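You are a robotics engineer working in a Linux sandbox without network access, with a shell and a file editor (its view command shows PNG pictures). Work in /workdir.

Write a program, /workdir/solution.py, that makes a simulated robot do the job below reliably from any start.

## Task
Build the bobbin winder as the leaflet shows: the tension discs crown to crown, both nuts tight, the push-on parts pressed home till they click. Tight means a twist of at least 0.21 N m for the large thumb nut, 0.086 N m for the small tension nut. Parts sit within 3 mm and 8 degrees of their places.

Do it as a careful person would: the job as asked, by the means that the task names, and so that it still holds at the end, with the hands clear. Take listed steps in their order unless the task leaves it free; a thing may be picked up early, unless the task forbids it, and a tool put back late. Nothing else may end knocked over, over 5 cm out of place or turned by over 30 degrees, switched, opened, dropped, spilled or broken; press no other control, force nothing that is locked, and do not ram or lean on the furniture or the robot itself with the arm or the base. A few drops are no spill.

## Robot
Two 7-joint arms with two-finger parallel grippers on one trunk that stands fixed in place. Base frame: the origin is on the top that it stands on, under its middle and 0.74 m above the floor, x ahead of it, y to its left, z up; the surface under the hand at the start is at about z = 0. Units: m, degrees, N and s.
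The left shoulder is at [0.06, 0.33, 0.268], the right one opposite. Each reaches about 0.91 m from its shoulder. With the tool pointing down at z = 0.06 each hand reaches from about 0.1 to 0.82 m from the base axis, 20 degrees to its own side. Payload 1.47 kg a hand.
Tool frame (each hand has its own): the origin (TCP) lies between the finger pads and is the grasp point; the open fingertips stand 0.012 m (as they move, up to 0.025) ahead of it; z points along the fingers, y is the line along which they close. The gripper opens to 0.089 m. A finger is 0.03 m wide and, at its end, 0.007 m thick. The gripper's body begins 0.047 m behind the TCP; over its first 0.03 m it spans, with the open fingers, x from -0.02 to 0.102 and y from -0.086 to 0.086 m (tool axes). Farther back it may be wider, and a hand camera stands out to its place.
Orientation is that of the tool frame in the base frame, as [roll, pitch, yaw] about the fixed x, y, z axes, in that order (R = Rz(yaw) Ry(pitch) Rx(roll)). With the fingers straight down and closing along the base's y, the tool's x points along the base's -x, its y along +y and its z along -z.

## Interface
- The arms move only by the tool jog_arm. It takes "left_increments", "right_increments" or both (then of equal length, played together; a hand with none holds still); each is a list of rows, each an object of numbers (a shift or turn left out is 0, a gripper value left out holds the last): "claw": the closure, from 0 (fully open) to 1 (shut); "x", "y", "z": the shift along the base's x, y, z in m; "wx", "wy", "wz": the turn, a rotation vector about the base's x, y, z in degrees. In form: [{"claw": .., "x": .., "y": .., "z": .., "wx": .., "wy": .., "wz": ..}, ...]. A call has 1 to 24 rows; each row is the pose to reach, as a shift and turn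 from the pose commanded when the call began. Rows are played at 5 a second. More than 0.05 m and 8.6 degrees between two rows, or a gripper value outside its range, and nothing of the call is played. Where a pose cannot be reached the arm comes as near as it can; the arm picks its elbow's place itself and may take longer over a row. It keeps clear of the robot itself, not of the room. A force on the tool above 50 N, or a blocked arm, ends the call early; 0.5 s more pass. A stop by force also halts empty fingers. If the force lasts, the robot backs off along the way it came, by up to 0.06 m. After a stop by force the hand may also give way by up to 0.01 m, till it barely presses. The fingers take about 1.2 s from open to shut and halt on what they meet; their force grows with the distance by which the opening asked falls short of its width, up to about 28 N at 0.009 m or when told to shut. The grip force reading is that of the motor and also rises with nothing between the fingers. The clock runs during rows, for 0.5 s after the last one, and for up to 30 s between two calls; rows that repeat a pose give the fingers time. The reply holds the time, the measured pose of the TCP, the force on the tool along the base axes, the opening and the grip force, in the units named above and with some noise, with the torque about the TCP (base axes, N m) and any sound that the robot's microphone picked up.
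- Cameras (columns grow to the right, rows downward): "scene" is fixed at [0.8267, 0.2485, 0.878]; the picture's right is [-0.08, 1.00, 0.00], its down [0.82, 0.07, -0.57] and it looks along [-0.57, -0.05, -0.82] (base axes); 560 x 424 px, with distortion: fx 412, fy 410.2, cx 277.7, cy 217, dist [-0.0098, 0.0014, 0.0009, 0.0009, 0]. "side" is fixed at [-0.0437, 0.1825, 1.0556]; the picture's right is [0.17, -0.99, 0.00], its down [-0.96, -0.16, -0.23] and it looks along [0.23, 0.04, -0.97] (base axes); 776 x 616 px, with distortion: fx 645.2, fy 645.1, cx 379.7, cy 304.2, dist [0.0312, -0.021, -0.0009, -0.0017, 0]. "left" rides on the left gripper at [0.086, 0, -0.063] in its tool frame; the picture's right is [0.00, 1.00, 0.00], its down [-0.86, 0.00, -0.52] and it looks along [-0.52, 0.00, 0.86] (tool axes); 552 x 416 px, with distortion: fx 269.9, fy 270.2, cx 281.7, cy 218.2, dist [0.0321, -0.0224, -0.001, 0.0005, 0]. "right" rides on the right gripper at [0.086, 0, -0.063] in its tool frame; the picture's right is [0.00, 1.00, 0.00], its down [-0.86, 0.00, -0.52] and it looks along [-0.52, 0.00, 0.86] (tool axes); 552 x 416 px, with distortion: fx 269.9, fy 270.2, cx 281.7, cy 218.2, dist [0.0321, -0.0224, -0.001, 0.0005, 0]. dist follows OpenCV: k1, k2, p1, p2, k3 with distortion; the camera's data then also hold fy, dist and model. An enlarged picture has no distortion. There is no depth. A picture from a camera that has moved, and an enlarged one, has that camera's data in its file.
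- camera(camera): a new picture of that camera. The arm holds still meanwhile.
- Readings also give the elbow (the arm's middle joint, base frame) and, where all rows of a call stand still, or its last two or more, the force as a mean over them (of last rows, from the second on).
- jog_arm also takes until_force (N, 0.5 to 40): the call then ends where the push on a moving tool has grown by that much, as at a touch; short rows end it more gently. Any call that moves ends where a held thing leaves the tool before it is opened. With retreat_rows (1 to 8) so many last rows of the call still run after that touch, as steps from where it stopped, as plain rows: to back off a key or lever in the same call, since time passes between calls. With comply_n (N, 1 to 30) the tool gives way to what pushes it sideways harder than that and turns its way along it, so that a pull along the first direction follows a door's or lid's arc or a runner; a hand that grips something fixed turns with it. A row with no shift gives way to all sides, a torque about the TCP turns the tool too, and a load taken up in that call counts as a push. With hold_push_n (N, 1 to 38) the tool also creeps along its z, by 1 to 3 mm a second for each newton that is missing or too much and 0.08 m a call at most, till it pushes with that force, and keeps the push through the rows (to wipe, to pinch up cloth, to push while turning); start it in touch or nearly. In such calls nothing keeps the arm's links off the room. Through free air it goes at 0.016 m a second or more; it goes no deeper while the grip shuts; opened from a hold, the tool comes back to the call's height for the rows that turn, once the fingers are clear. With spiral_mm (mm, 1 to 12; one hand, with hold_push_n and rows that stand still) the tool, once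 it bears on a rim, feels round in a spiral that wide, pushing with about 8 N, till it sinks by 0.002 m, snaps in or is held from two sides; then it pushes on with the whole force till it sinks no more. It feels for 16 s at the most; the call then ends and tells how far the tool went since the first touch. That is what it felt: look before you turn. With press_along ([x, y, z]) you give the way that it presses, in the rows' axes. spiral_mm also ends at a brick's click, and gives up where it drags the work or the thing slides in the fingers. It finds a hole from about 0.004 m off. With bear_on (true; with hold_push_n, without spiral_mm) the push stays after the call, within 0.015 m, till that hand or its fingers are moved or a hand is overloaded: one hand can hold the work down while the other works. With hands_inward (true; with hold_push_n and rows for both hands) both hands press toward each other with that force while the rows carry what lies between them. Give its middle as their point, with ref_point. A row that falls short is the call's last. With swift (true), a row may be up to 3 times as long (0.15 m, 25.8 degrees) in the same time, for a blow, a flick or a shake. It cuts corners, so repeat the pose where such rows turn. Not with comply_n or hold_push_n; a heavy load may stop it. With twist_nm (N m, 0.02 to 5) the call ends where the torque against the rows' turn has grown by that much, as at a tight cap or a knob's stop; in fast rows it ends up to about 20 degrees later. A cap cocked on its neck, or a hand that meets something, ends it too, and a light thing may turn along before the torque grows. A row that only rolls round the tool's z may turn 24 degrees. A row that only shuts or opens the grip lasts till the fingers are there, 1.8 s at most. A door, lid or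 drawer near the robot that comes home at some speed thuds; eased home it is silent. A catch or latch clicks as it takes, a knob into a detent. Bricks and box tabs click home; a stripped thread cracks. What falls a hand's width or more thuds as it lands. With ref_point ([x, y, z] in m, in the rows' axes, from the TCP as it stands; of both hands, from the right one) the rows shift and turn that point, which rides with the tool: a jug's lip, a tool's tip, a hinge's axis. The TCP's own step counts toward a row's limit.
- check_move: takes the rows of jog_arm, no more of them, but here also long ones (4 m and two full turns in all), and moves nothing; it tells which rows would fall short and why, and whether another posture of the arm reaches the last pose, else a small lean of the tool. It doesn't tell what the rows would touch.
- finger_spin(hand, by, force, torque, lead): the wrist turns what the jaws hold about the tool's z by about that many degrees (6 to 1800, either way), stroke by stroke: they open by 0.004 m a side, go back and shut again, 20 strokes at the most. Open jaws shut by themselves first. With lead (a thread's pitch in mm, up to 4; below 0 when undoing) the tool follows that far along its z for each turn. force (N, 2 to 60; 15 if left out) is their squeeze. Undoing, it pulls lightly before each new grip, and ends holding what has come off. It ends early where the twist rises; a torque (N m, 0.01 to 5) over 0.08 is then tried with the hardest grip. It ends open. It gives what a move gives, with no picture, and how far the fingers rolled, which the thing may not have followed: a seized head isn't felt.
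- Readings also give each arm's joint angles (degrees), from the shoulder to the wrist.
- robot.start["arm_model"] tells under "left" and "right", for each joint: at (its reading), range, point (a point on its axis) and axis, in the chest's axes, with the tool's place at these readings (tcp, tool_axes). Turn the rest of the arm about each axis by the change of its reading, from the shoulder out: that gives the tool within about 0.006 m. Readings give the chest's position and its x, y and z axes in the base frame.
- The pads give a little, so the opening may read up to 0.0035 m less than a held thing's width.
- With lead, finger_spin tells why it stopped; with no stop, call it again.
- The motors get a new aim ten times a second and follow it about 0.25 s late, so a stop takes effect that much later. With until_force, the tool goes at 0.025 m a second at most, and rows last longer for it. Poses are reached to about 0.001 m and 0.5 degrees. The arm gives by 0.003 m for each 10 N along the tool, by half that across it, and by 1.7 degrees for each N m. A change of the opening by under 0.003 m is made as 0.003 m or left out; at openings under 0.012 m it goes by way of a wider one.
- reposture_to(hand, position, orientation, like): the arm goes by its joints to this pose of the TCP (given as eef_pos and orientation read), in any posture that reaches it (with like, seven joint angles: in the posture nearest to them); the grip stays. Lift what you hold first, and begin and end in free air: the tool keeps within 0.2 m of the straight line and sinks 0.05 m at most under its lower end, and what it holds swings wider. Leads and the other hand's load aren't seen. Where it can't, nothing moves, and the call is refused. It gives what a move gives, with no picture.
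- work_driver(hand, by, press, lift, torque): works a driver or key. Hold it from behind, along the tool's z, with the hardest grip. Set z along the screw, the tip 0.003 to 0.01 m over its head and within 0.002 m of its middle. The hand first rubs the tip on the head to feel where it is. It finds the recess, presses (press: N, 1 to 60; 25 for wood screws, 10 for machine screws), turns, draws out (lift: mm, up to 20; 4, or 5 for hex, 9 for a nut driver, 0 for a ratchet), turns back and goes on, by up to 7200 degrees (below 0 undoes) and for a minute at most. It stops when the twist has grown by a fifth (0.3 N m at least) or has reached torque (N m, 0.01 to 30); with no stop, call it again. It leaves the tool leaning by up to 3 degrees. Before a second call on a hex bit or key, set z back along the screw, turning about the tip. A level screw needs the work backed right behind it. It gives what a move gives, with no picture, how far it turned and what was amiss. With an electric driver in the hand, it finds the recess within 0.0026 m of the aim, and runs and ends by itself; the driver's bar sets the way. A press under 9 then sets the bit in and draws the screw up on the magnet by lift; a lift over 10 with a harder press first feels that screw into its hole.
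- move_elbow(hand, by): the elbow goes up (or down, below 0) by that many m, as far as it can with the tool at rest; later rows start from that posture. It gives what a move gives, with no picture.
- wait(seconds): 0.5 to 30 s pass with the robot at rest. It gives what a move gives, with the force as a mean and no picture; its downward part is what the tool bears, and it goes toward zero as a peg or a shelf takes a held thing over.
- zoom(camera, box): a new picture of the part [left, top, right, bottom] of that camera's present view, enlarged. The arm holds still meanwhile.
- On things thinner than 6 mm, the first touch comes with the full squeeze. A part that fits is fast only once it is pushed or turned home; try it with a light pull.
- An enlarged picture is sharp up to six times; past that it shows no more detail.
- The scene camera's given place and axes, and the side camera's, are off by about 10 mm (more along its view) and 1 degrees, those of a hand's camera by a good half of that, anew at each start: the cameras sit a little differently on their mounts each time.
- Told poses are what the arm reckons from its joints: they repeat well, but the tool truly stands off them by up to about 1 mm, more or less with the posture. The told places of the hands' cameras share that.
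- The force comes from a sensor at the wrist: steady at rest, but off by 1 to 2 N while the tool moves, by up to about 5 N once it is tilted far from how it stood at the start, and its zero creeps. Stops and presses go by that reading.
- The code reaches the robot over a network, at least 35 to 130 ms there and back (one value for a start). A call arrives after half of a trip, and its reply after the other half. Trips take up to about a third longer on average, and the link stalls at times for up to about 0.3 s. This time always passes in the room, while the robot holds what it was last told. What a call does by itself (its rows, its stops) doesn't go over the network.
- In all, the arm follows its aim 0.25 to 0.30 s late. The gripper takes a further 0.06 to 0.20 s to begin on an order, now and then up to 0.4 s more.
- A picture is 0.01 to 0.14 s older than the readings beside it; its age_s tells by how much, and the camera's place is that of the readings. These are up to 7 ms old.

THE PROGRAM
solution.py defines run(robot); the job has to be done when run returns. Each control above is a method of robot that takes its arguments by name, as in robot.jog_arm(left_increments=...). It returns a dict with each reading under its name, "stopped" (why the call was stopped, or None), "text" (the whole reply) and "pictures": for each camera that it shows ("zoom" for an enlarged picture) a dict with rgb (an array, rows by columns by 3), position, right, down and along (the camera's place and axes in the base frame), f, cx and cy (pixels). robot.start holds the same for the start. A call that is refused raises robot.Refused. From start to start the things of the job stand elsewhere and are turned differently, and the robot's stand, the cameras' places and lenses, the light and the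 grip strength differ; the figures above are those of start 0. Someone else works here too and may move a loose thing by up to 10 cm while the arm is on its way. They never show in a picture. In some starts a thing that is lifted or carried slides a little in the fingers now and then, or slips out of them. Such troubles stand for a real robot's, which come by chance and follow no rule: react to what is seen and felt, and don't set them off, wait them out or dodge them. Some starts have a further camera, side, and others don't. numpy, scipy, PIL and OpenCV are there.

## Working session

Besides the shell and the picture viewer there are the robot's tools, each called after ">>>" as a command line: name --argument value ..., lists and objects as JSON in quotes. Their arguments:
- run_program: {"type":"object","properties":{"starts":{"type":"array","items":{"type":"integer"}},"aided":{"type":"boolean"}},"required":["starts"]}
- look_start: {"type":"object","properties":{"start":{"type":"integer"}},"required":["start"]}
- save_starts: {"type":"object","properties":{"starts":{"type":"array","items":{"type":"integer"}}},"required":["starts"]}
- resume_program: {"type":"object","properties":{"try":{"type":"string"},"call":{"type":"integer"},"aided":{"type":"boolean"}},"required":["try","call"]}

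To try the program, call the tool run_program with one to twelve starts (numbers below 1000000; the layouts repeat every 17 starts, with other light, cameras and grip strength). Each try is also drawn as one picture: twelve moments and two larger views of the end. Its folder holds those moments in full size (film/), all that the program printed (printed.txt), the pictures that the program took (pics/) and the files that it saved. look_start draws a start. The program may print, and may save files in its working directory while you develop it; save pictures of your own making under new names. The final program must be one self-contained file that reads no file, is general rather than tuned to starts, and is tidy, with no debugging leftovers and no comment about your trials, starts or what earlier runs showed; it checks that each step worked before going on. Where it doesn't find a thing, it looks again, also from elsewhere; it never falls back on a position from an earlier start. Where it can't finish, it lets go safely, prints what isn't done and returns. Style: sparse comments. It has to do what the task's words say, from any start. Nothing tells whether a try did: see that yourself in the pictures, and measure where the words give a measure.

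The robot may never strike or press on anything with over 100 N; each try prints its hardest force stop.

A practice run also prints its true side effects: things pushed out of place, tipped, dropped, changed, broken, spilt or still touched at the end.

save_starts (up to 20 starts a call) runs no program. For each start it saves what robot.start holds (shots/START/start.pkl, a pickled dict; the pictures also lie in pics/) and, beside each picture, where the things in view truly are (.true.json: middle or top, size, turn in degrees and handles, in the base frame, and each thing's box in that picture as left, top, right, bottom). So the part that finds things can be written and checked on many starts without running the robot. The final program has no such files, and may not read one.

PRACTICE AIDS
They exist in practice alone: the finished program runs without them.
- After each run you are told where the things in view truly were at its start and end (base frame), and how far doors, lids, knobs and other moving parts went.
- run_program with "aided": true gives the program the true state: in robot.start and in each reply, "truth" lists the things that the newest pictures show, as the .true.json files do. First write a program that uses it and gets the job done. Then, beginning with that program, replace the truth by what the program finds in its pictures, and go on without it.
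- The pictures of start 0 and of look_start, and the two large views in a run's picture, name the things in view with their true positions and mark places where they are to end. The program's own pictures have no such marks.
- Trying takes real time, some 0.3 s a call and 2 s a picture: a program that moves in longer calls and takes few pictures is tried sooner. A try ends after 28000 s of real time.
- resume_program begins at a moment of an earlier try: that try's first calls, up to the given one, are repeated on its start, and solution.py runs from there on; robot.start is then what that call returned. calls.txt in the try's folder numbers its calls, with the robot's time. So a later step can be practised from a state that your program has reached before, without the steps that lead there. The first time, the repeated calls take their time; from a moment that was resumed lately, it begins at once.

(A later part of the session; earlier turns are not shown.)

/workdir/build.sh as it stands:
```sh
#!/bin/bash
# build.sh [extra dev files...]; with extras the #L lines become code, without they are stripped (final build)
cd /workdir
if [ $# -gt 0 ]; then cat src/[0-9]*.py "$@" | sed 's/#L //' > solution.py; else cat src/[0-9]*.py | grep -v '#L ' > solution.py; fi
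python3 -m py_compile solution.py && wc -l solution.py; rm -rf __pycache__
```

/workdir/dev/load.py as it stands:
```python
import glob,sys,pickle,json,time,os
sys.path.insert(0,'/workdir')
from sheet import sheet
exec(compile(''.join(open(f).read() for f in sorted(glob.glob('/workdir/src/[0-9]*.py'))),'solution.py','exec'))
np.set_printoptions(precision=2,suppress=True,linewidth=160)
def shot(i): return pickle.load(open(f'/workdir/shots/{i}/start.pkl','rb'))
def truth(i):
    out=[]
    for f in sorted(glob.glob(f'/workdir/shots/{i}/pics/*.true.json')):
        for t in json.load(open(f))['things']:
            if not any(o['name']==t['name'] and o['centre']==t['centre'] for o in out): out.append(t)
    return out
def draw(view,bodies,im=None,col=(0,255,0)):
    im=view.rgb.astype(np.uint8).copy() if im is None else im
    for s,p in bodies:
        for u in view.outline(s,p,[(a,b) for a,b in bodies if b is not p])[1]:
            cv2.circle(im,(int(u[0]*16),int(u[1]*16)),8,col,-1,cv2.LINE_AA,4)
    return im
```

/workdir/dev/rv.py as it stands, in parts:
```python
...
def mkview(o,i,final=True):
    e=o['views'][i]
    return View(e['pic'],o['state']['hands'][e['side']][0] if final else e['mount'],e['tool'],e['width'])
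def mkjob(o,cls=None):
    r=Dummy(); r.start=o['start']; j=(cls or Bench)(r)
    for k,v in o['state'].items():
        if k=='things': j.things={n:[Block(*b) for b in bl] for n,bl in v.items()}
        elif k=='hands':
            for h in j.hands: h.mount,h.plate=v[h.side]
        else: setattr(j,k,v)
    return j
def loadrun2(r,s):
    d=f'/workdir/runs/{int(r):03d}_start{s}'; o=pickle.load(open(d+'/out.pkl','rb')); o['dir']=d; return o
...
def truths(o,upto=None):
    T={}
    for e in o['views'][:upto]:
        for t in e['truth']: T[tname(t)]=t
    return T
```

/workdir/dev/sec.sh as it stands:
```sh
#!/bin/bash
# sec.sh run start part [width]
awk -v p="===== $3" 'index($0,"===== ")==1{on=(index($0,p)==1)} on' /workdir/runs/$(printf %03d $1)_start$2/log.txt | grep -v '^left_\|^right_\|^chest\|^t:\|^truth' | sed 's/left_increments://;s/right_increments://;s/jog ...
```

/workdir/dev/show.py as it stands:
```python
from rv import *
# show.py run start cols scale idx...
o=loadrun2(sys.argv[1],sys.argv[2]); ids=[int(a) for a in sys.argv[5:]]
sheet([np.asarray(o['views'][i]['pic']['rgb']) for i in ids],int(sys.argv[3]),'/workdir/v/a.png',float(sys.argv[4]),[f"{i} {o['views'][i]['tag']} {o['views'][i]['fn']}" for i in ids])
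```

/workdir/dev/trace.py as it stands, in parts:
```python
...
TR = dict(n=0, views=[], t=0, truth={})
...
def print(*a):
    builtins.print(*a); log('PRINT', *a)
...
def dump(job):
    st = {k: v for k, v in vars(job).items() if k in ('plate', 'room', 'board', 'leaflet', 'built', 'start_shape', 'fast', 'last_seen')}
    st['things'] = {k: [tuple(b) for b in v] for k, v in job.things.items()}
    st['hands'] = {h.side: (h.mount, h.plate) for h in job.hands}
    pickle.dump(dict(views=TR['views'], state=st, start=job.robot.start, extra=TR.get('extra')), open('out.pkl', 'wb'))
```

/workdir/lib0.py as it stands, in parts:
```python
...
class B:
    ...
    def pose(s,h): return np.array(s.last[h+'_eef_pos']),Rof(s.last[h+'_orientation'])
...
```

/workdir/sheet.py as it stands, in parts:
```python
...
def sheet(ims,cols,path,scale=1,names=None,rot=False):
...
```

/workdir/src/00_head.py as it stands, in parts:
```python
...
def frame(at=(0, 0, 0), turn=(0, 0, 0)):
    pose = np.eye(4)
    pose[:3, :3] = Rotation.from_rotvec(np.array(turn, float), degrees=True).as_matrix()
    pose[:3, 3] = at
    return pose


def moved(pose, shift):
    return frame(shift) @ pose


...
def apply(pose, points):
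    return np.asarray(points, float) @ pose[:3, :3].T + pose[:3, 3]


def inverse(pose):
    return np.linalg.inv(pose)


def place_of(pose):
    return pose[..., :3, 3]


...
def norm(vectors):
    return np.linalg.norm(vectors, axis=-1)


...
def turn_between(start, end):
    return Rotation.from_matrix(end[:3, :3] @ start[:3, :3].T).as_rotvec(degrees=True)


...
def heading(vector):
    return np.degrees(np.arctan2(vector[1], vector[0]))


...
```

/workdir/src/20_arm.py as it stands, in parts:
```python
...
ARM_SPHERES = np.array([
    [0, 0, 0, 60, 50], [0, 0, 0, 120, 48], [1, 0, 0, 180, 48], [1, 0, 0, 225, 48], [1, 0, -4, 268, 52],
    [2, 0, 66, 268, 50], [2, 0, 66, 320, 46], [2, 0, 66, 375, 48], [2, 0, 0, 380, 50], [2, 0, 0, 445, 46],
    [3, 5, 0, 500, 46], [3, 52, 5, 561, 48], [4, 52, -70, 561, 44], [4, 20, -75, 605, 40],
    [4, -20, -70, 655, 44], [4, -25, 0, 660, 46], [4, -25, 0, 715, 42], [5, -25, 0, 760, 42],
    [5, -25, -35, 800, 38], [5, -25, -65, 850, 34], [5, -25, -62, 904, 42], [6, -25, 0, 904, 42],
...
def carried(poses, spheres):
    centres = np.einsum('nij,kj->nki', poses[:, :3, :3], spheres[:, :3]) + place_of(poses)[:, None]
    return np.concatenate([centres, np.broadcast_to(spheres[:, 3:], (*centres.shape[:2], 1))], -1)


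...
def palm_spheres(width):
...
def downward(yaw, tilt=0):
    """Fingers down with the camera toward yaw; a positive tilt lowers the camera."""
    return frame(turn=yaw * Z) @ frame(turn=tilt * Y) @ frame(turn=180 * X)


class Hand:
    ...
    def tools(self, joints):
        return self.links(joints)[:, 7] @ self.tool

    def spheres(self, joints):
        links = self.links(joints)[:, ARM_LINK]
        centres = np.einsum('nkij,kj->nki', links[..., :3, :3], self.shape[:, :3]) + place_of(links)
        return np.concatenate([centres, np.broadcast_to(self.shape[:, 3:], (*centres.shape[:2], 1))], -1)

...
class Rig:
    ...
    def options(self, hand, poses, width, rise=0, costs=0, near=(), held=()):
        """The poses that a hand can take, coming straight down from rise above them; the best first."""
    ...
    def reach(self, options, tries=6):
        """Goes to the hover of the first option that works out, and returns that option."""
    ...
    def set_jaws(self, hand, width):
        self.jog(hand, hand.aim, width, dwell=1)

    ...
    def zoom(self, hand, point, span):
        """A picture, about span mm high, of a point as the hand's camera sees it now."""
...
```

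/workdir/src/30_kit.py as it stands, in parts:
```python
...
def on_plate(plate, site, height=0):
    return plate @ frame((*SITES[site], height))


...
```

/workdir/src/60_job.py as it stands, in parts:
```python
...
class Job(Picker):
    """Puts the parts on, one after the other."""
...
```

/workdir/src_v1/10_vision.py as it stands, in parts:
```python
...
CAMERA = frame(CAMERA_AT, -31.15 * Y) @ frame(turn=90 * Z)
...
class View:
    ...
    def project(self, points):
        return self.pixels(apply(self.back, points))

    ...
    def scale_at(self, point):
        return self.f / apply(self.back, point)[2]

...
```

```bash
cd /workdir; for s in 6 1 3; do dev/sec.sh 18 $s "spool pin" 200 | grep -v "jog\|wait\|reposture"; done;  dev/sec.sh 18 6 "spool " 200 | grep -v "jog\|wait\|reposture\|ease" | head -40
```

```text
===== spool pin 1196.5 97.924950401
 view 166 left at [390. 7. 35.] 116.60000000000001
 seen [390. 7. 35.] [('spool pin', 119, 0.77, 0, [389.9, 9.1, 35.1])]
PICK spool pin left cost 3.7 lean 12 off [-0.16 1.87 0. ] [ 0. -0. 0.] grip [ 0.15 0. 52.04]
 view 167 left at [390. 9. 35.] 108.0
GRIP spool pin rest firm [-0.16 0.39 -0. 0.34 0.86 -0.62] 0.54 free [ 0. 0.41 -0.28 0.32 1.11 -0.57] 0.51
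 truth-est (tool axes) spool pin [-0.46 -0.35 0.1 ] 0 0
 view 168 left at [328. 95. 99.] 108.0
GRIP spool pin firm [ 0.11 0.03 0. 0.1 0.01 -0.18] 0.60 free [-0.21 0.01 0.59 0.12 -0.48 -0.23] 0.56
 truth-est (tool axes) spool pin [-0.02 -1.89 0.09] 1 0
 view 169 left at [330. 95. 13.] 34
HOME spool pin [-0.18 0.01] 0.20 26
 view 170 left at [330. 95. 13.] 140
 common shift [-0.91 -0.31 0.3 ]
 ease h 13.74 off [ 0.19 -0.39] F [0. 0. 0.] drift [0. 0.] rot [-0.1 0.01 0.07] w 6.4 
 ease h 11.74 off [-0.03 -0.36] F [0. 0.2 0. ] drift [0.19 0.1 ] rot [-0.17 0.08 0.2 ] w 6.4 
 ease h 10.34 off [-0.51 0.65] F [0.2 0.3 0.2] drift [0.37 0.11] rot [-0.17 0.08 0.2 ] w 6.4 
 ease h 7.94 off [ 0.27 -0.36] F [-0.3 0.1 0.2] drift [ 0.07 -0.11] rot [-0.17 0.08 0.2 ] w 6.4 
 ease h 6.46 off [0.08 0.02] F [-1.6 -0.3 2. ] drift [0.21 0.04] rot [-0.16 0.22 0.22] w 6.4 
 ease h 6.09 off [ 0.71 -0.77] F [-3.5 -0.4 5.5] drift [0.01 0.04] rot [-0.23 0.43 0.16] w 6.4 stuck
 ease h 5.46 off [ 0.61 -1.08] F [-2.3 -2.8 6.6] drift [-0.03 0.36] rot [-0.09 0.16 -3.2 ] w 6.4 
 ease h 4.92 off [ 0.52 -0.83] F [-3.4 -0.3 10.1] drift [0.23 0.34] rot [ 0.05 0.43 -0.18] w 6.4 stuck
 ease h 4.71 off [ 0.49 -0.93] F [-3.8 -2.4 13.5] drift [0.23 0.57] rot [-0.14 0.51 -2.94] w 6.4 stuck
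 ease h 4.22 off [ 0.47 -0.99] F [-1.9 -2.3 13.2] drift [0.24 0.54] rot [-0.03 0.5 3.04] w 6.4 stuck
 ease h 3.81 off [ 0.85 -0.9 ] F [-3.6 -1.5 15.6] drift [0.5 0.51] rot [-0.21 0.58 -2.91] w 6.4 stuck
 ease h 3.42 off [ 0.5 -0.83] F [-4.1 -2.3 17.7] drift [0.51 0.76] rot [0.04 0.43 3.02] w 6.4 stuck
 ease h 2.81 off [ 0.94 -0.79] F [-2.7 -2.9 18.7] drift [0.43 0.74] rot [-0.21 0.58 -3.01] w 6.4 
 ease h 2.35 off [ 1.09 -0.43] F [-4.6 -1.6 23.2] drift [0.49 0.87] rot [-0.01 0.64 -0.14] w 6.4 stuck
 ease h 2.02 off [ 1.12 -0.36] F [-2.7 -3.7 24.2] drift [0.14 1.23] rot [ 0.06 0.43 -2.98] w 6.4 stuck
 ease h -1.72 off [ 0.77 -1.06] F [-1.6 -4.7 18.3] drift [-0.02 1.35] rot [-0.17 0.36 2.94] w 6.4 
EASED spool pin h -1.72 way 8 lift 0.0 snaps 1
 view 171 left at [328. 95. 35.] 116.60000000000001
 common shift [-0.6 0.01 0.48]
CHECK spool pin [-0.68 -0.75 1.32 0.05 1.14 -0. ] 0.62
===== spool pin 1435.6 187.607528577
 view 188 left at [247. -21. 35.] 116.60000000000001
 seen [247. -21. 35.] [('spool pin', 105, 0.71, 0, [247.4, -21.5, 35.1])]
PICK spool pin left cost 3.7 lean 12 off [0.19 0.03 0. ] [-0. -0. 0.] grip [-0.15 -0. 52.04]
 view 189 left at [247. -21. 35.] 108.0
GRIP spool pin rest firm [ 0.17 -0.12 -0. 0.13 -0.27 0.23] 0.43 free [ 0.36 -0.16 -0.2 0.17 -0.44 0.3 ] 0.44
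 truth-est (tool axes) spool pin [-0.57 0.61 -0.12] 0 0
 view 190 left at [263. 85. 99.] 108.0
GRIP spool pin firm [ 0.07 0.07 -0.01 -0.06 0.09 -0.11] 0.60 free [ 0.24 0.09 -0.18 -0.07 -0.05 -0.12] 0.59
 truth-est (tool axes) spool pin [-0.52 0.61 -0.14] 0 0
 view 191 left at [263. 83. 12.] 34
HOME spool pin [-0.26 0.01] 0.91 26
 ease h 13.93 off [ 0.04 -0.06] F [0. 0. 0.] drift [0. 0.] rot [ 0.1 -0.08 -0. ] w 6.4 
 ease h 12.15 off [-0.18 0.16] F [-0.3 0. 0.2] drift [ 0.03 -0.01] rot [ 0.1 0.02 -0. ] w 6.4 
 ease h 9.55 off [-0.25 -0.33] F [-0.2 0. 0.3] drift [-0.12 -0.02] rot [ 0.2 0.02 -0.02] w 6.4 
 ease h 8.55 off [-0.04 -0.26] F [-0.1 -0.2 0.2] drift [-0.12 -0.22] rot [ 0.1 0.02 -0. ] w 6.4 
 ease h 6.87 off [0.16 0.1 ] F [-1. -0.1 3.2] drift [-0.05 -0.35] rot [ 0.1 0.12 -0. ] w 6.4 
 ease h 6.25 off [0.05 0.11] F [-0.3 1.3 6. ] drift [-0.15 -0.27] rot [0.2 0.02 0.08] w 6.4 
 ease h 5.37 off [ 0.09 -0.12] F [-0.8 0.8 9.2] drift [-0.21 -0.06] rot [ 0.1 0.12 -0. ] w 6.4 
 ease h 4.87 off [ 0.28 -0.07] F [-1.5 -0.6 10.6] drift [-0.23 0.02] rot [-0.1 0.12 -0.06] w 6.4 stuck
 ease h 3.99 off [ 0.06 -0.11] F [-0.3 0.7 14.1] drift [-0.29 0.03] rot [ 0.01 0.22 -3.08] w 6.4 
 ease h 1.99 off [0.18 0.12] F [-0.4 -0.2 11.9] drift [-0.26 0.09] rot [-0.29 0.22 -0.12] w 6.4 
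 ease h -0.11 off [0.04 0.13] F [-0.4 0. 12.6] drift [-0.29 0.17] rot [-0.19 0.22 -0.14] w 6.4 
EASED spool pin h -0.11 way 8 lift 0.0 snaps 1
 view 192 left at [263. 84. 36.] 116.60000000000001
 common shift [-0.2 0.06 0.01]
CHECK spool pin [-0.23 -0.06 1.32 0.06 -0.14 -0. ] 0.78
===== spool pin 1059.4 85.135842264
 view 177 left at [389. 11. 35.] 116.60000000000001
 seen [389. 11. 35.] [('spool pin', 135, 0.83, 0, [389.9, 10.4, 35.1])]
PICK spool pin left cost 3.7 lean 12 off [ 0.38 -0.27 -0. ] [ 0. -0. 0.] grip [ 0.15 0. 52.04]
 view 178 left at [390. 10. 35.] 108.0
GRIP spool pin rest firm [ 0.17 0.1 0. -0.22 -1.2 0.36] 0.40 free [ 0.45 0.19 0.01 -0.23 -2.7 0.39] 0.45
 truth-est (tool axes) spool pin [-0.15 -0.04 0.03] 0 0
 view 179 left at [328. 95. 99.] 108.0
GRIP spool pin SLID firm [-0.37 0.05 -0. -0.11 1.98 0.19] 0.52 free [-1.53 0.16 0.7 -0.22 5.04 0.39] 0.62
 truth-est (tool axes) spool pin [-0.38 0.14 -0.41] 1 0
 view 180 left at [328. 95. 99.] 108.0
GRIP spool pin firm [ 0.39 -0.26 0. 0.24 -2.65 -0.51] 0.46 free [ 0.53 -0.3 -0.22 0.28 -2.09 -0.59] 0.47
 truth-est (tool axes) spool pin [ 1.64 -0.42 -0.69] 4 0
 view 181 left at [326. 95. 12.] 34
HOME spool pin [0.79 0.18] 0.96 26
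 ease h 13.72 off [ 0.06 -0.18] F [0. 0. 0.] drift [0. 0.] rot [ 0.16 -0.08 0.01] w 6.3 
 ease h 12.12 off [-0.02 -0.27] F [-0.1 -0.1 -0.3] drift [0.09 0.03] rot [ 0.16 -0.08 -0.09] w 6.3 
 ease h 10.04 off [-0.04 -0.09] F [-0.1 -0.3 -0.1] drift [0.21 0.01] rot [ 0.19 -0.17 -0.09] w 6.3 
 ease h 8.42 off [-0.55 0.52] F [ 0. -0.1 -0.2] drift [ 0.25 -0.05] rot [ 0.16 -0.08 0.01] w 6.3 
 ease h 7.07 off [0.01 0.49] F [1.1 1.2 1.9] drift [-0.02 -0.33] rot [ 0.21 -0.27 0.01] w 6.3 
 ease h 5.87 off [-0.08 0.47] F [-0.3 1.7 5.8] drift [-0.13 -0.19] rot [ 0.31 -0.24 0.03] w 6.3 
 ease h 5.62 off [0.08 0.43] F [1.1 1.4 6.8] drift [-0.4 -0.02] rot [ 0.16 -0.08 -0.09] w 6.3 stuck
 ease h 5.12 off [-0.05 0.56] F [0.8 1.3 9.8] drift [-0.48 0.19] rot [ 0.07 -0.1 2.89] w 6.3 stuck
 ease h 4.41 off [0.21 0.34] F [ 0.9 -0.4 10.4] drift [-0.67 0.32] rot [ 0.26 -0.47 -3.09] w 6.3 
 ease h 3.79 off [-0.04 0.36] F [ 0.4 2. 14.4] drift [-0.72 0.38] rot [-0.04 -0.45 -0.16] w 6.3 
 ease h 3.41 off [0.02 0.38] F [-0.6 0.4 16.9] drift [-0.86 0.61] rot [ 0.27 -0.46 -0.29] w 6.3 stuck
 ease h 2.97 off [0.04 0.55] F [ 0.6 0.2 18.3] drift [-1.12 0.66] rot [ 0.04 -0.32 3.06] w 6.3 stuck
 ease h 0.23 off [-0.11 0.57] F [ 2.2 -0.7 14.9] drift [-1.32 0.71] rot [ 0. -0.64 -2.86] w 6.3 
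EASED spool pin h 0.23 way 8 lift 0.0 snaps 1
 view 182 left at [327. 95. 35.] 116.60000000000001
 common shift [0.46 0.07 0.19]
CHECK spool pin [ 0.15 0.18 0.81 0.37 -2.06 0. ] 0.85
===== spool pin 1196.5 97.924950401
 view 166 left at [390. 7. 35.] 116.60000000000001
 seen [390. 7. 35.] [('spool pin', 119, 0.77, 0, [389.9, 9.1, 35.1])]
PICK spool pin left cost 3.7 lean 12 off [-0.16 1.87 0. ] [ 0. -0. 0.] grip [ 0.15 0. 52.04]
 view 167 left at [390. 9. 35.] 108.0
GRIP spool pin rest firm [-0.16 0.39 -0. 0.34 0.86 -0.62] 0.54 free [ 0. 0.41 -0.28 0.32 1.11 -0.57] 0.51
 truth-est (tool axes) spool pin [-0.46 -0.35 0.1 ] 0 0
 view 168 left at [328. 95. 99.] 108.0
GRIP spool pin firm [ 0.11 0.03 0. 0.1 0.01 -0.18] 0.60 free [-0.21 0.01 0.59 0.12 -0.48 -0.23] 0.56
 truth-est (tool axes) spool pin [-0.02 -1.89 0.09] 1 0
 view 169 left at [330. 95. 13.] 34
HOME spool pin [-0.18 0.01] 0.20 26
 view 170 left at [330. 95. 13.] 140
 common shift [-0.91 -0.31 0.3 ]
EASED spool pin h -1.72 way 8 lift 0.0 snaps 1
 view 171 left at [328. 95. 35.] 116.60000000000001
 common shift [-0.6 0.01 0.48]
CHECK spool pin [-0.68 -0.75 1.32 0.05 1.14 -0. ] 0.62
===== spool 1291.7 109.423624169
 view 179 left at [133. 95. 28.] 83.05000000000001
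 seen [133. 95. 28.] [('spool', 173, 0.87, 0, [131.4, 95.0, 27.7])]
PICK spool left cost 1.8 lean 0 off [-1.21 -0.43 0. ] [-0. -0. 0.] grip [ 0. 0. 65.12]
 view 180 left at [131. 95. 28.] 77.5
GRIP spool rest firm [ 0.18 0.01 -0.07 0.19 0.61 0.01] 0.76 free [ 0.54 0.02 -0.61 0.22 0.32 0.01] 0.84
 truth-est (tool axes) mint thread spool [ 0.06 0.24 -0.25] 0 0
 view 181 left at [329. 95. 146.] 77.5
GRIP spool firm [ 0.15 0.09 -0.12 -0.03 0.07 -0.01] 0.74 free [ 0.31 0.08 -0.27 -0.04 0.01 -0.02] 0.83
 truth-est (tool axes) mint thread spool [-0.1 -0.18 -0.16] 2 1
 view 182 left at [331. 95. 85.] 34
HOME spool [-0.37 -0.13] 0.20 150
 view 183 left at [331. 95. 85.] 140
 common shift [-2. -0.44 -0.12]
EASED spool h 66.12 way 66 lift 0.0 snaps 0
PRINT MISHAP 1322.4 the spool would not go on
 view 184 left at [328. 95. 146.] 77.5
GRIP spool firm [ 0.12 -0.02 -0.16 -0.04 0.02 0.01] 0.82 free [ 0.15 -0.01 -0.15 -0.02 0.06 -0. ] 0.85
 truth-est (tool axes) mint thread spool [-0.06 -0.68 -0.26] 2 1
 view 185 left at [331. 95. 85.] 34
HOME spool [-0.96 -0.97] 0.26 145
 view 186 left at [331. 95. 85.] 140
```

```bash
cd /workdir/dev; cat > t_cal.py <<'E'
from rv import *
r=int(sys.argv[1])
for s in map(int,sys.argv[2:]):
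    o=loadrun2(r,s); T=truths(o)
    for side,(m,p) in o['state']['hands'].items():
        if p is None: print(s,side,None); continue
        print(s,side,'mount',place_of(m),turn_between(np.eye(4),m),'plate',place_of(p),round(heading(p[:,0]),2),[ (n,(1000*np.array(T[n]['centre'][:2])-place_of(on_plate(p,site))[:2]).round(1).tolist()) for n,site in (('bush','axle'),('spindle','pin'),('lower disc','post'),('guide post','guide hole'),('spool pin','spool hole')) if n in T and norm(1000*np.array(T[n]['centre'][:2])-place_of(on_plate(p,site))[:2])<9])
E
python3 t_cal.py 18 0 1 2 3 4 5 6 7; python3 show.py 18 6 3 0.7 169 170 171 182 183 168
```

```text
0 left mount [ 0.52 -3.99 -6.88] [0.18 0.3  0.09] plate [328.7  166.21  11.93] -134.31 [('bush', [0.4, -1.3]), ('spindle', [-0.1, 0.4]), ('lower disc', [0.5, 0.6]), ('guide post', [-0.4, 0.4]), ('spool pin', [7.1, -3.7])]
0 right mount [-3.7  -4.19 -1.93] [0.5  0.48 0.03] plate [329.29 166.28  12.43] -134.48 [('bush', [-0.3, -1.2]), ('spindle', [-0.7, 0.3]), ('lower disc', [-0.0, 0.4]), ('guide post', [-0.8, 0.3]), ('spool pin', [6.7, -4.0])]
1 left mount [ 0.84 -0.63  4.08] [ 0.34  0.42 -0.17] plate [329.03 165.8   12.05] -135.11 [('bush', [-0.6, 0.8]), ('spindle', [-0.5, 0.8]), ('lower disc', [-0.6, 0.2]), ('guide post', [0.1, 0.7]), ('spool pin', [-0.1, -0.2])]
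1 right mount [ 1.49 -4.61 -2.2 ] [ 0.15  0.16 -0.1 ] plate [328.96 166.79  12.96] -135.27 [('bush', [-0.7, -0.1]), ('spindle', [-0.4, -0.2]), ('lower disc', [-0.5, -0.9]), ('guide post', [0.3, -0.3]), ('spool pin', [0.2, -1.4])]
2 left mount [ 2.74 -5.84 -0.12] [ 0.07 -0.12 -0.68] plate [328.05 166.48  11.65] -135.05 [('bush', [0.4, 0.1]), ('spindle', [1.5, -0.9]), ('lower disc', [1.4, -0.4])]
2 right mount [0.19 0.48 3.04] [-0.25  0.23  0.5 ] plate [328.64 165.6   11.83] -135.83 [('bush', [-0.8, 1.6]), ('spindle', [0.9, -0.0]), ('lower disc', [1.0, -0.3])]
3 left mount [ 4.13 -0.15 -7.61] [-0.24 -0.27  0.01] plate [314.67 200.42  11.96] -90.47 [('bush', [-0.2, -0.4]), ('spindle', [0.3, -0.0]), ('lower disc', [0.8, -0.7]), ('guide post', [0.8, -0.1]), ('spool pin', [-0.8, -0.3])]
3 right mount [-0.73  0.09 -0.21] [ 0.51 -0.18  0.19] plate [314.72 199.84  11.66] -89.71 [('bush', [0.6, 0.2]), ('spindle', [0.3, 0.6]), ('lower disc', [0.0, 0.3]), ('guide post', [0.0, -0.0]), ('spool pin', [-2.3, 0.1])]
4 left mount [0.15 0.44 8.69] [ 0.32  0.05 -0.05] plate [115.31 150.02  12.  ] -89.7 [('bush', [0.1, -0.0]), ('spindle', [-0.3, -0.6])]
4 right mount [ -2.88  -5.27 -14.07] [-0.68  0.38 -0.1 ] plate [115.65 150.32  12.94] -89.7 [('bush', [-0.3, -0.3]), ('spindle', [-0.6, -0.9])]
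5 left mount [ 5.2   2.77 -3.24] [ 0.16  0.12 -0.11] plate [257.94  95.57  11.66] -134.87 [('bush', [0.7, -0.2]), ('spindle', [0.6, 0.0])]
5 right mount [ 3.74 -2.23 -9.98] [-0.28  0.03  0.13] plate [258.48  94.9   11.63] -135.54 [('bush', [-0.4, 1.1]), ('spindle', [0.1, 0.7])]
6 left mount [ 7.22 -1.66  8.87] [ 0.05 -0.27 -0.63] plate [315.39 199.37  12.53] -88.8 [('bush', [1.1, 0.6]), ('spindle', [-0.4, 0.0]), ('lower disc', [-1.5, 1.3]), ('guide post', [-1.5, -0.1]), ('spool pin', [-1.6, 0.4])]
6 right mount [-2.02 -4.36 11.1 ] [-0.64  0.42 -0.18] plate [315.11 199.66  11.98] -89.66 [('bush', [0.3, 0.3]), ('spindle', [-0.1, -0.3]), ('lower disc', [-0.4, 0.5]), ('guide post', [-0.4, 0.1]), ('spool pin', [0.3, 0.3])]
7 left mount [-5.22 -5.17 -2.23] [-0.51  0.26  0.12] plate [258.24  95.13  12.13] -135.06 [('bush', [-0.8, 0.4]), ('spindle', [-0.7, 0.4])]
7 right mount [-1.59  5.62 -0.22] [ 0.08 -0.71  0.27] plate [258.32  95.68  12.23] -135.73 [('bush', [-1.4, 0.5]), ('spindle', [-0.8, -0.1])]
```

View /workdir/v/a.png

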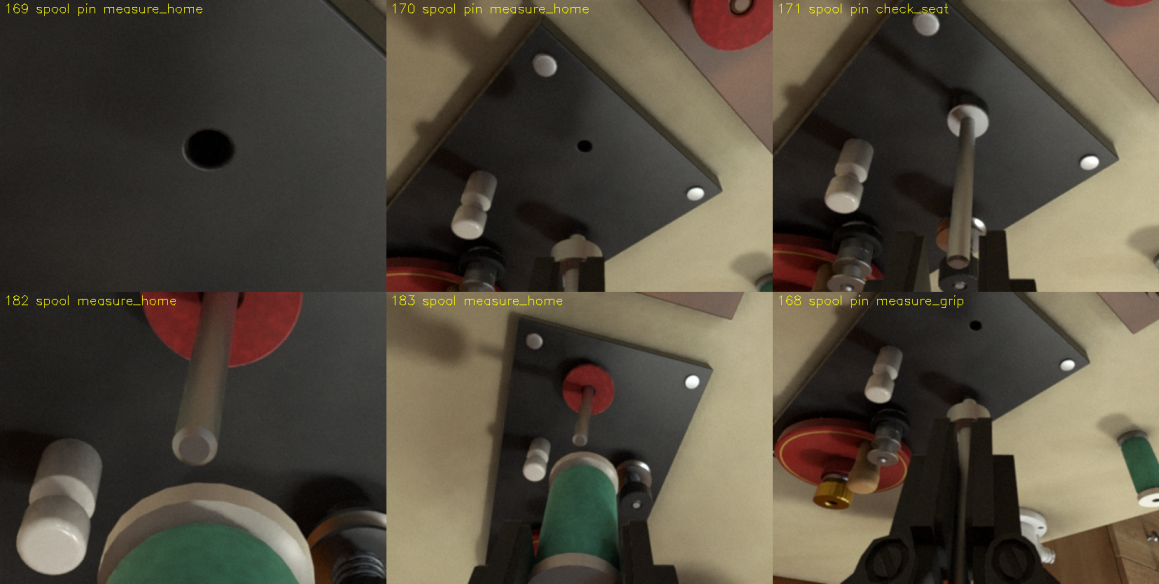

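```bash
cd /workdir; dev/sec.sh 18 4 "wheel" 200 | grep -v " jog\|wait" | head -90
```

```text
===== wheel 350.0 56.610013226
 [356.0] reposture_to hand:left like:[37, -73, -28, 139, -29, 109, -42] -> [233. 430.4 330. ] w27.7 F [-0.4 0. 0.1] dq 2.0 | 
 [359.0] reposture_to hand:right like:[69, 14, 0, 121, 0, 45, 9] -> [236.5 133.5 104.7] w36.1 F [-0.3 0. -0.6] dq 2.0 | 
 view 105 right at [236. 134. 6.] 143.0
 seen [236. 134. 6.] [('wheel', 729, 0.88, 0, [237.2, 132.1, 5.5])]
 crank False [ 9.5 0.74 -0.02] (0.8428296919662158, 58.13185608623121)
PICK wheel right cost 4.0 lean 0 off [ 0.6 -1.53 0.01] [-0.01 0.01 18.3 ] grip [-0. 0. 36.35]
 [367.1] reposture_to hand:right like:[69, 14, 0, 121, 0, 45, -7] -> [236. 132.4 104.5] w42.8 F [-0.3 -0.2 -0.5] dq 1.0 | 
 view 106 right at [237. 132. 6.] 143.0
 seen [237. 132. 6.] [('wheel', 758, 0.91, 0, [237.2, 132.0, 5.5])]
 crank False [9.55 0.91 0.03] (0.9169902500445143, 58.13185608623121)
PICK wheel right cost 3.2 lean 0 off [-0.06 -0.23 -0. ] [ 0. -0. 0.32] grip [-0. 0. 36.35]
 view 107 right at [236. 132. 6.] 132.0
GRIP wheel rest firm [-0.05 0.46 -0.32 -0.17 -0.56 0.38] 0.60 free [ 0.99 -0.05 -1.64 0.12 0.17 -0.22] 0.88
 truth-est (tool axes) drive wheel [ 0.74 -0.52 -2. ] 0 0
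 [381.7] reposture_to hand:left like:[84, -52, -33, 115, -27, 110, -52] -> [321.1 260.2 420.7] w27.7 F [-0.1 -0.2 0. ] dq 3.0 | 
 [384.8] reposture_to hand:right like:[84, 24, 0, 106, -1, 50, 108] -> [115.3 219. 106.4] w31.1 F [ 0. -4.9 -1.3] dq 0.0 | 
 view 108 right at [115. 219. 76.] 132.0
GRIP wheel firm [ 0.06 -0.09 -0.17 0.16 -0.83 0.24] 0.60 free [-0.1 -0.6 -0.02 0.43 -0.87 -0.43] 0.84
 truth-est (tool axes) drive wheel [ 0.73 0.31 -1.77] 0 0
 view 109 right at [115. 220. 37.] 34
HOME wheel [0. 0.] 0.00 0
 view 110 right at [115. 220. 37.] 140
 common shift [ 0.65 -0.26 0.08]
 ease h 29.57 off [ 1.18 -0.53] F [0. 0. 0.] drift [0. 0.] rot [-0.15 0.17 0.08] w 30.8 
 ease h 28.07 off [1.15 0.54] F [ 0. -1.4 1.4] drift [0.26 0.59] rot [-0.24 0.21 0.18] w 30.8 
 ease h 26.77 off [0.92 1.13] F [ 1.2 -1.8 2.1] drift [-0.01 1. ] rot [-0.19 0.08 -0.02] w 30.8 
 ease h 24.67 off [0.82 1.33] F [ 1.4 -1.8 2.2] drift [-0.43 1.24] rot [-0.19 0.08 -0.02] w 30.8 
 ease h 22.37 off [1.01 0.23] F [ 1.4 -1.8 1.8] drift [-0.93 1.43] rot [-0.19 0.08 -0.02] w 30.8 
 ease h 21.87 off [0.89 0.27] F [ 0.8 -3.8 4.9] drift [-0.88 1.72] rot [-0.15 0.17 -0.02] w 30.8 stuck
 ease h 21.87 off [1.13 0.49] F [ 1.1 -3.3 6.7] drift [-0.92 1.7 ] rot [-0.06 0.14 -0.02] w 30.8 stuck
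 ease h 22.07 off [0.94 0.38] F [ 0.6 -4.3 9.1] drift [-1.04 1.87] rot [-0.1 0.04 2.28] w 30.5 stuck
 ease h 21.78 off [ 1.23 -1.81] F [-0.7 -7.3 12.5] drift [-1.16 1.82] rot [-0.36 -0.06 -1.82] w 30.5 stuck
 ease h 21.98 off [ 0.72 -1.84] F [-2.7 -3.8 12.8] drift [-0.34 1.57] rot [-0.56 0.23 1.97] w 30.5 stuck
 ease h 21.87 off [ 0.71 -2.79] F [-3.2 -4.7 15.1] drift [0.26 1.48] rot [-0.19 0.09 -1.62] w 30.5 stuck
 ease h 21.57 off [ 0.27 -2.44] F [-4.6 -2.7 15.9] drift [1.27 1.27] rot [-0.17 0.39 2.18] w 30.5 stuck
 ease h 21.37 off [ 0.48 -3.45] F [-5.2 -6. 18.5] drift [1.93 1.09] rot [-0.15 0.18 -1.42] w 30.5 stuck
 ease h 21.37 off [ 0.31 -2.51] F [-7.2 -3.4 20.4] drift [3. 0.62] rot [0.09 0.5 2.38] w 30.5 stuck
 ease h 21.47 off [ 0.36 -3.55] F [-7.3 -3.3 21.3] drift [3. 0.37] rot [-0.12 0.49 -1.52] w 30.5 stuck
 ease h 21.47 off [ 0.25 -2.51] F [-13.4 4.5 20.7] drift [3. 0.16] rot [-0.13 0.49 1.28] w 30.5 stuck
 ease h 21.27 off [ 0.61 -1.9 ] F [-11. 1.9 23.5] drift [2.65 0.84] rot [-0.34 0.71 -2.82] w 30.8 stuck
 ease h 21.27 off [ 0.98 -1.06] F [-10.6 -2.5 28. ] drift [2.28 1.38] rot [-0.31 0.57 1.08] w 30.5 stuck
 ease h 21.27 off [ 0.97 -2.23] F [-10.1 -0.7 28.1] drift [1.53 1.57] rot [-0.28 0.13 -2.12] w 30.8 stuck
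 ease h 21.17 off [ 0.77 -1.12] F [-10.2 -3.5 32.5] drift [1.43 1.98] rot [-0.3 0.34 0.98] w 30.5 stuck
EASED wheel h 21.17 way 23.9 lift 0.0 snaps 0
PRINT MISHAP 408.9 the wheel would not go on
 [410.6] reposture_to hand:right like:[85, 24, 0, 106, -2, 51, 109] -> [115.3 219.5 106.7] w30.5 F [ 1.3 -2.3 -4. ] dq 1.0 | 
 view 111 right at [116. 219. 76.] 132.0
GRIP wheel firm [ 0.81 -0.46 -0.77 -0.27 -0.02 -0.56] 0.79 free [ 0.02 -0.47 0.2 -0.23 -0.53 -0.53] 0.82
 truth-est (tool axes) drive wheel [ 0.24 -0.22 -1.2 ] 1 0
 view 112 right at [115. 220. 37.] 34
HOME wheel [0. 0.] 0.00 0
 view 113 right at [115. 220. 37.] 140
 common shift [ 0.54 -0.41 -0.02]
 ease h 29.58 off [2.09 0.85] F [0. 0. 0.] drift [0. 0.] rot [-0.38 -0.13 0.04] w 30.5 
 ease h 29.48 off [2.07 0.79] F [ 1.1 -5.5 4.9] drift [-0.43 1.04] rot [-0.34 -0.04 0.04] w 30.5 stuck
 ease h 28.58 off [2.25 0.92] F [ 1.1 -1.9 3.4] drift [-0.7 1.41] rot [-0.47 -0.09 -0.06] w 30.5 
 ease h 26.08 off [2.09 1.13] F [ 2.3 -7.1 5.9] drift [-1.04 2.31] rot [-0.69 -0.1 -0.07] w 30.5 
 ease h 23.98 off [2.24 1.15] F [ 2.8 -5. 5.1] drift [-1.33 2.5 ] rot [-0.6 -0.14 -0.17] w 30.5 
 ease h 22.88 off [2.19 1.23] F [ 1.8 -6.3 6.8] drift [-1.58 3. ] rot [-0.69 -0.1 -0.07] w 30.5 
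 ease h 22.98 off [2.12 0.98] F [ 2.2 -7.2 10.9] drift [-1.98 3. ] rot [-0.73 -0.19 -0.37] w 30.5 stuck
 ease h 23.08 off [1.81 0.69] F [ 2. -6.8 11.4] drift [-2.22 3. ] rot [-0.82 -0.17 1.93] w 30.8 stuck
 ease h 22.88 off [ 1.79 -0.66] F [ 1.2 -6.8 13.2] drift [-2.33 3. ] rot [-0.83 -0.15 -1.27] w 30.5 stuck
 ease h 22.78 off [0.67 0.53] F [ 0.8 -4.6 13.3] drift [-1.86 3. ] rot [-0.65 -0.03 3.23] w 30.8 stuck
 ease h 22.27 off [ 1.04 -1.34] F [ 0.9 -7.8 17.4] drift [-2.03 2.78] rot [-0.43 0. -1.06] w 30.5 stuck
 ease h 22.27 off [ 0.57 -1.37] F [-1.3 -3.4 16.9] drift [-1.26 2.37] rot [-0.48 0.12 3.03] w 30.8 stuck
 ease h 22.47 off [ 0.34 -2.76] F [-2.2 -6.9 20.9] drift [-0.73 2.25] rot [-0.3 0.05 -0.66] w 30.5 stuck
 ease h 22.47 off [ 0.06 -2.76] F [-4.2 -1.4 20. ] drift [0.39 1.6 ] rot [-0.17 0.1 3.24] w 30.8 stuck
 ease h 22.36 off [ 0.14 -3.53] F [-7.6 4.5 19.5] drift [1.26 1.47] rot [-0.32 0.5 -0.56] w 30.5 stuck
 ease h 21.96 off [ 0.16 -2.29] F [-8.9 -0.4 23.2] drift [2.12 2.09] rot [-0.31 0.8 3.24] w 30.8 stuck
 ease h 21.86 off [-0.03 -3.31] F [-8.6 -0.3 24.4] drift [2.19 2.13] rot [-0.37 0.63 -0.36] w 30.5 stuck
 ease h 21.96 off [ 0.26 -2.39] F [-8.7 -1. 27.6] drift [2.82 2.09] rot [-0.31 0.8 3.44] w 30.8 stuck
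 ease h 21.96 off [ 0.03 -2.92] F [-8.6 -1.2 28.7] drift [2.97 2.11] rot [-0.15 0.64 -0.16] w 30.5 stuck
 ease h 21.75 off [ 0.4 -2.47] F [-9.2 -1.8 32. ] drift [3. 1.99] rot [-0.37 0.93 3.33] w 30.8 stuck
EASED wheel h 21.75 way 23.9 lift 0.0 snaps 0
PRINT MISHAP 434.4 the wheel would not go on
 [436.1] reposture_to hand:right like:[85, 24, 0, 106, -2, 50, 110] -> [113. 220.2 106.6] w30.5 F [ 0.8 -1.3 -4. ] dq 1.0 | 
 view 114 right at [115. 220. 77.] 132.0
GRIP wheel SLID firm [ 1.06 -0.08 0.1 0.28 0.32 -0.85] 0.38 free [ 1.61 -0.06 1.1 0.2 -0.14 -0.16] 0.83
 truth-est (tool axes) drive wheel [ 2.04 0.23 -0.86] 1 0
 [439.0] reposture_to hand:right like:[85, 24, 0, 106, -2, 51, 110] -> [112.9 220.4 107.1] w30.5 F [ 0.8 -3.4 -2. ] dq 0.0 | 
 view 115 right at [116. 219. 76.] 132.0
GRIP wheel firm [ 0.36 -0.23 -0.41 0.4 0.18 1.13] 0.65 free [-0.02 0. 0.02 0.02 0.01 0.39] 0.83
 truth-est (tool axes) drive wheel [ 0.28 0.08 -1.15] 1 0
 view 116 right at [115. 220. 37.] 34
HOME wheel [0. 0.] 0.00 0
 view 117 right at [115. 220. 37.] 140
 common shift [ 0.49 -0.43 0.03]
 ease h 29.16 off [ 0.16 -0.87] F [0. 0. 0.] drift [0. 0.] rot [0.15 0.04 0.09] w 30.5 
 ease h 27.36 off [-0.04 -0.47] F [ 0.1 1.1 -0.1] drift [0.43 0.08] rot [ 0.15 0.04 -0.01] w 30.5 
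```

```bash
cd /workdir; ls runs/018_start4 runs/018_start4/film; ls runs/018_start4/pics | wc -l; ls runs/018_start4/pics | sed -n '1,12p'; grep -n "\[38[14]\.\|\[38[5-9]" runs/018_start4/calls.txt | head; sed -n '1,5p' runs/018_start4/calls.txt | cut -c1-200
```

```text
runs/018_start4:
calls.txt
film
film.png
log.txt
out.pkl
pics
printed.txt
solution.py

runs/018_start4/film:
00_0s.png
01_31s.png
02_54s.png
03_90s.png
04_118s.png
05_168s.png
06_213s.png
07_301s.png
08_376s.png
09_516s.png
10_603s.png
11_683s.png
366
000_left.json
000_left.png
000_right.json
000_right.png
000_scene.json
000_scene.png
000_side.json
000_side.png
003_scene.json
003_scene.png
004_right.json
004_right.png
1 1.4 s jog_arm
2 2.4 s jog_arm
3 2.5 s camera
4 2.6 s camera
5 2.7 s camera
```

```bash
cd /workdir; python3 - <<'E'
from PIL import Image
a=Image.open('runs/018_start4/film/09_516s.png'); print(a.size)
b=Image.open('runs/018_start4/film/11_683s.png')
w=Image.new('RGB',(a.width+b.width,a.height)); w.paste(a,(0,0)); w.paste(b,(a.width,0)); w.save('v/a.png')
E
ls runs/018_start4/pics | grep -v json | grep -c side; ls runs/018_start4/pics | grep -v json | sed -n '120,135p'
```

```text
(640, 400)
2
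411_zoom.png
412_zoom.png
413_zoom.png
440_zoom.png
445_zoom.png
446_zoom.png
447_zoom.png
474_zoom.png
475_zoom.png
476_zoom.png
504_zoom.png
505_zoom.png
506_zoom.png
533_zoom.png
534_zoom.png
535_zoom.png
```

View /workdir/v/a.png

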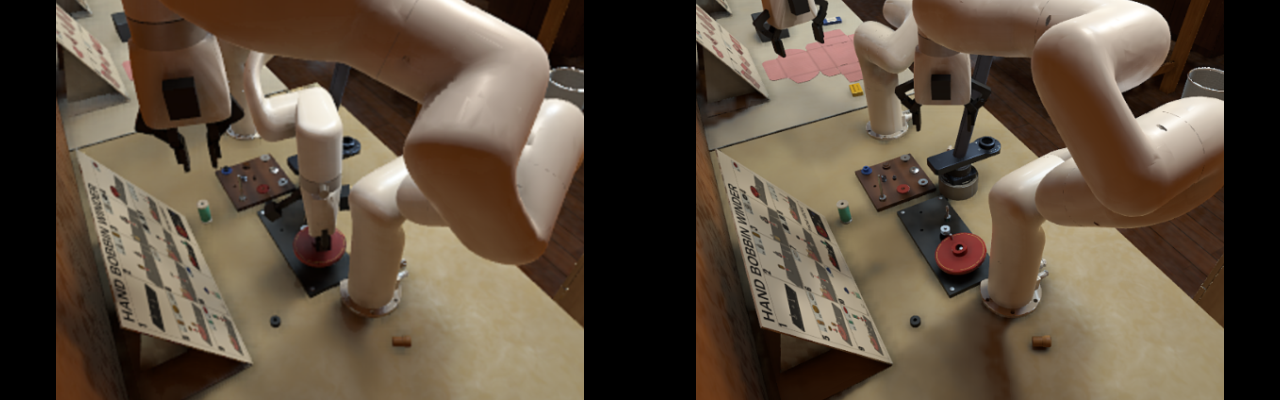

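```bash
cd /workdir/dev; cat > t_x.py <<'E'
from rv import *
o=loadrun2(18,4); j=mkjob(o,Job); L,R=j.hands
R.joints=np.radians([84,24,0,106,-1,50,108]); L.joints=np.radians([84,-52,-33,115,-27,110,-52])
t=R.tools(R.joints[None]); print(t[0])
a=np.concatenate([R.spheres(R.joints[None]),carried(t,palm_spheres(31))],1)[0]; b=L.spheres(L.joints[None])[0]
g=norm(a[:,None,:3]-b[None,:,:3])-a[:,None,3]-b[None,:,3]
for k in np.argsort(g,None)[:8]:
    i,m=np.unravel_index(k,g.shape); print(i,len(ARM_SPHERES),a[i],m,b[m],g[i,m])
print(R.foot,L.foot)
E
python3 t_x.py; cd ..; grep -n "F \[ *-\?[3-9]\.\|F \[.* -\?[3-9]\.[0-9] .*\]" runs/018_start4/log.txt | grep reposture | cut -c1-200 | head -20
```

```text
[[  0.92  -0.4    0.01 120.36]
 [ -0.4   -0.92  -0.   222.04]
 [  0.01  -0.    -1.   106.69]
 [  0.     0.     0.     1.  ]]
48 25 [ 80.39 238.84 212.14  22.  ] 3 [ 59.9 330.  225.   48. ] 24.315357629394413
47 25 [ 80.63 238.81 194.14  22.  ] 2 [ 59.9 330.  180.   48. ] 24.57634895675855
46 25 [118.22 222.27 266.68  44.  ] 4 [ 63.88 330.42 268.    52.  ] 25.04268075647316
44 25 [125.07 236.9  228.74  40.  ] 3 [ 59.9 330.  225.   48. ] 25.701179358460905
44 25 [125.07 236.9  228.74  40.  ] 4 [ 63.88 330.42 268.    52.  ] 26.44975725355158
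47 25 [ 80.63 238.81 194.14  22.  ] 3 [ 59.9 330.  225.   48. ] 28.47173055738361
48 25 [ 80.39 238.84 212.14  22.  ] 2 [ 59.9 330.  180.   48. ] 28.80913264437733
43 25 [128.67 244.2  196.78  32.  ] 2 [ 59.9 330.  180.   48. ] 31.227323897407047
[  59.9 -330.     0. ] [ 59.9 330.    0. ]
489:  [384.8] reposture_to hand:right like:[84, 24, 0, 106, -1, 50, 108] -> [115.3 219.  106.4] w31.1 F [ 0.  -4.9 -1.3] dq 0.0  | 
600:  [439.0] reposture_to hand:right like:[85, 24, 0, 106, -2, 51, 110] -> [112.9 220.4 107.1] w30.5 F [ 0.8 -3.4 -2. ] dq 0.0  | 
653:  [465.0] reposture_to hand:right like:[85, 24, 0, 106, -1, 51, 109] -> [111.8 220.3 106.5] w30.5 F [ 0.4 -3.1 -3.1] dq 2.0  | 
812:  [542.1] reposture_to hand:right like:[84, 23, 0, 107, 1, 49, 109] -> [114.2 220.5 106.3] w30.5 F [ 1.8 -3.4 -4.9] dq 1.0  | 
850:  [560.5] reposture_to hand:right like:[80, 22, 0, 111, 18, 46, 91] -> [116.6 219.2 109. ] w30.5 F [ 1.2 -4.2 -3.6] dq 1.0  | 
```

```bash
cd /workdir; cat > dev/x_grip.py <<'E'
def run(robot):
    job = Job(robot); TR['job'] = job
    L, R = job.hands
    at = np.array([330, -40, 250.])
    def go(hand, pose):
        o = job.reach(job.options(hand, [pose], 89)); print(hand.side, o is not None)
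    # left camera looks level along -y at the right gripper
    cam = frame((330, 260, 340)); cam[:3, :3] = np.c_[[-1, 0, 0], [0, 0, -1], [0, -1, 0]]
    tool = cam @ inverse(CAMERA)
    go(R, moved(downward(0), at))
    go(L, tool)
    if norm(place_of(L.pose - tool)) > 10:
        cam = cam @ frame(turn=180 * Z); go(L, cam @ inverse(CAMERA))
    for yaw in (0, 45, 90, 135, 180, -90):
        go(R, moved(downward(yaw), at)); job.set_jaws(R, 31)
        v = job.zoom(L, at + 90 * Z, 300); TR['views'][-1]['other'] = R.pose.copy(); TR['views'][-1]['oj'] = R.joints.copy()
    v = job.zoom(L, np.array([60, -330, 200.]), 500); TR['views'][-1]['other'] = R.pose.copy(); TR['views'][-1]['oj'] = R.joints.copy()
    dump(job)
E
./build.sh dev/trace.py dev/x_grip.py
```

```text
2060 solution.py
```

>>> run_program --starts '[3]' --aided true

```text
start 3: the program ran to its end; ended at 44 s after 37 calls; force stops 0; side effects: none; picture: runs/019_start3/film.png
truly, at the start (base frame, m): axle bush middle [0.417, 0.122, 0.012], turned 162.0 degrees; drive wheel middle [0.417, 0.393, 0.013], turned -12.0 degrees; flat washer middle [0.28, 0.01, 0.021], turned -90.0 degrees; bobbin spindle middle [0.445, 0.254, 0.018], turned 60.0 degrees; steel bobbin middle [0.501, 0.179, 0.006], turned -55.0 degrees; tension disc middle [0.28, -0.045, 0.022], turned -90.0 degrees; tension disc middle [0.28, -0.1, 0.022], turned -90.0 degrees; tension spring middle [0.324, -0.058, 0.019], turned -79.0 degrees; felt pad middle [0.335, 0.01, 0.022], turned -90.0 degrees; mint thread spool middle [0.489, 0.089, 0.028], turned 119.0 degrees; large thumb nut middle [0.281, 0.552, 0.008], turned -81.0 degrees; crank knob middle [0.174, 0.341, 0.01], turned -138.0 degrees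; rubber tyre middle [0.335, -0.1, 0.024], turned -90.0 degrees; small tension nut middle [0.322, 0.416, 0.006], turned -7.0 degrees; guide post middle [0.459, -0.041, 0.007], turned 17.0 degrees; spool pin middle [0.39, 0.01, 0.047], turned -90.0 degrees
truly, at the end (base frame, m): axle bush middle [0.417, 0.122, 0.012], turned 162.0 degrees; drive wheel middle [0.417, 0.393, 0.013], turned -12.0 degrees; flat washer middle [0.28, 0.01, 0.021], turned -90.0 degrees; bobbin spindle middle [0.445, 0.254, 0.018], turned 60.0 degrees; steel bobbin middle [0.501, 0.179, 0.006], turned -55.0 degrees; tension disc middle [0.28, -0.045, 0.022], turned -90.0 degrees; tension disc middle [0.28, -0.1, 0.022], turned -90.0 degrees; tension spring middle [0.324, -0.058, 0.019], turned -79.0 degrees; felt pad middle [0.335, 0.01, 0.022], turned -90.0 degrees; mint thread spool middle [0.489, 0.089, 0.028], turned 119.0 degrees; large thumb nut middle [0.281, 0.552, 0.008], turned -81.0 degrees; crank knob middle [0.174, 0.341, 0.01], turned -138.0 degrees; rubber tyre middle [0.335, -0.1, 0.024], turned -90.0 degrees; small tension nut middle [0.322, 0.416, 0.006], turned -7.0 degrees; guide post middle [0.459, -0.041, 0.007], turned 17.0 degrees; spool pin middle [0.39, 0.01, 0.047], turned -90.0 degrees
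right True
left False
left True
right True
right True
right True
right True
right True
right True
```

```bash
cd /workdir/dev; cat > t_x.py <<'E'
from rv import *
o=loadrun2(19,3); j=mkjob(o,Job); L,R=j.hands; ims=[]
for i,e in enumerate(o['views']):
    v=mkview(o,i); im=v.rgb.astype(np.uint8).copy()
    sp=np.vstack([carried(e['other'][None],palm_spheres(31))[0],R.spheres(e['oj'][None])[0]])
    lay=np.zeros(im.shape[:2],np.uint8)
    for s in sp:
        if apply(v.back,s[:3])[2]>30:
            u=v.project(s[:3]); cv2.circle(lay,(int(u[0]),int(u[1])),int(s[3]*v.scale_at(s[:3])),1,-1)
    im=np.clip((im/255.)**0.6*255,0,255).astype(np.uint8)
    im[cv2.morphologyEx(lay,cv2.MORPH_GRADIENT,np.ones((2,2),np.uint8))>0]=(0,255,0)
    ims.append(np.rot90(im,2))
sheet(ims,3,'/workdir/v/a.png',1.0,[str(i) for i in range(len(ims))])
E
python3 t_x.py
```

```text
(no output)
```

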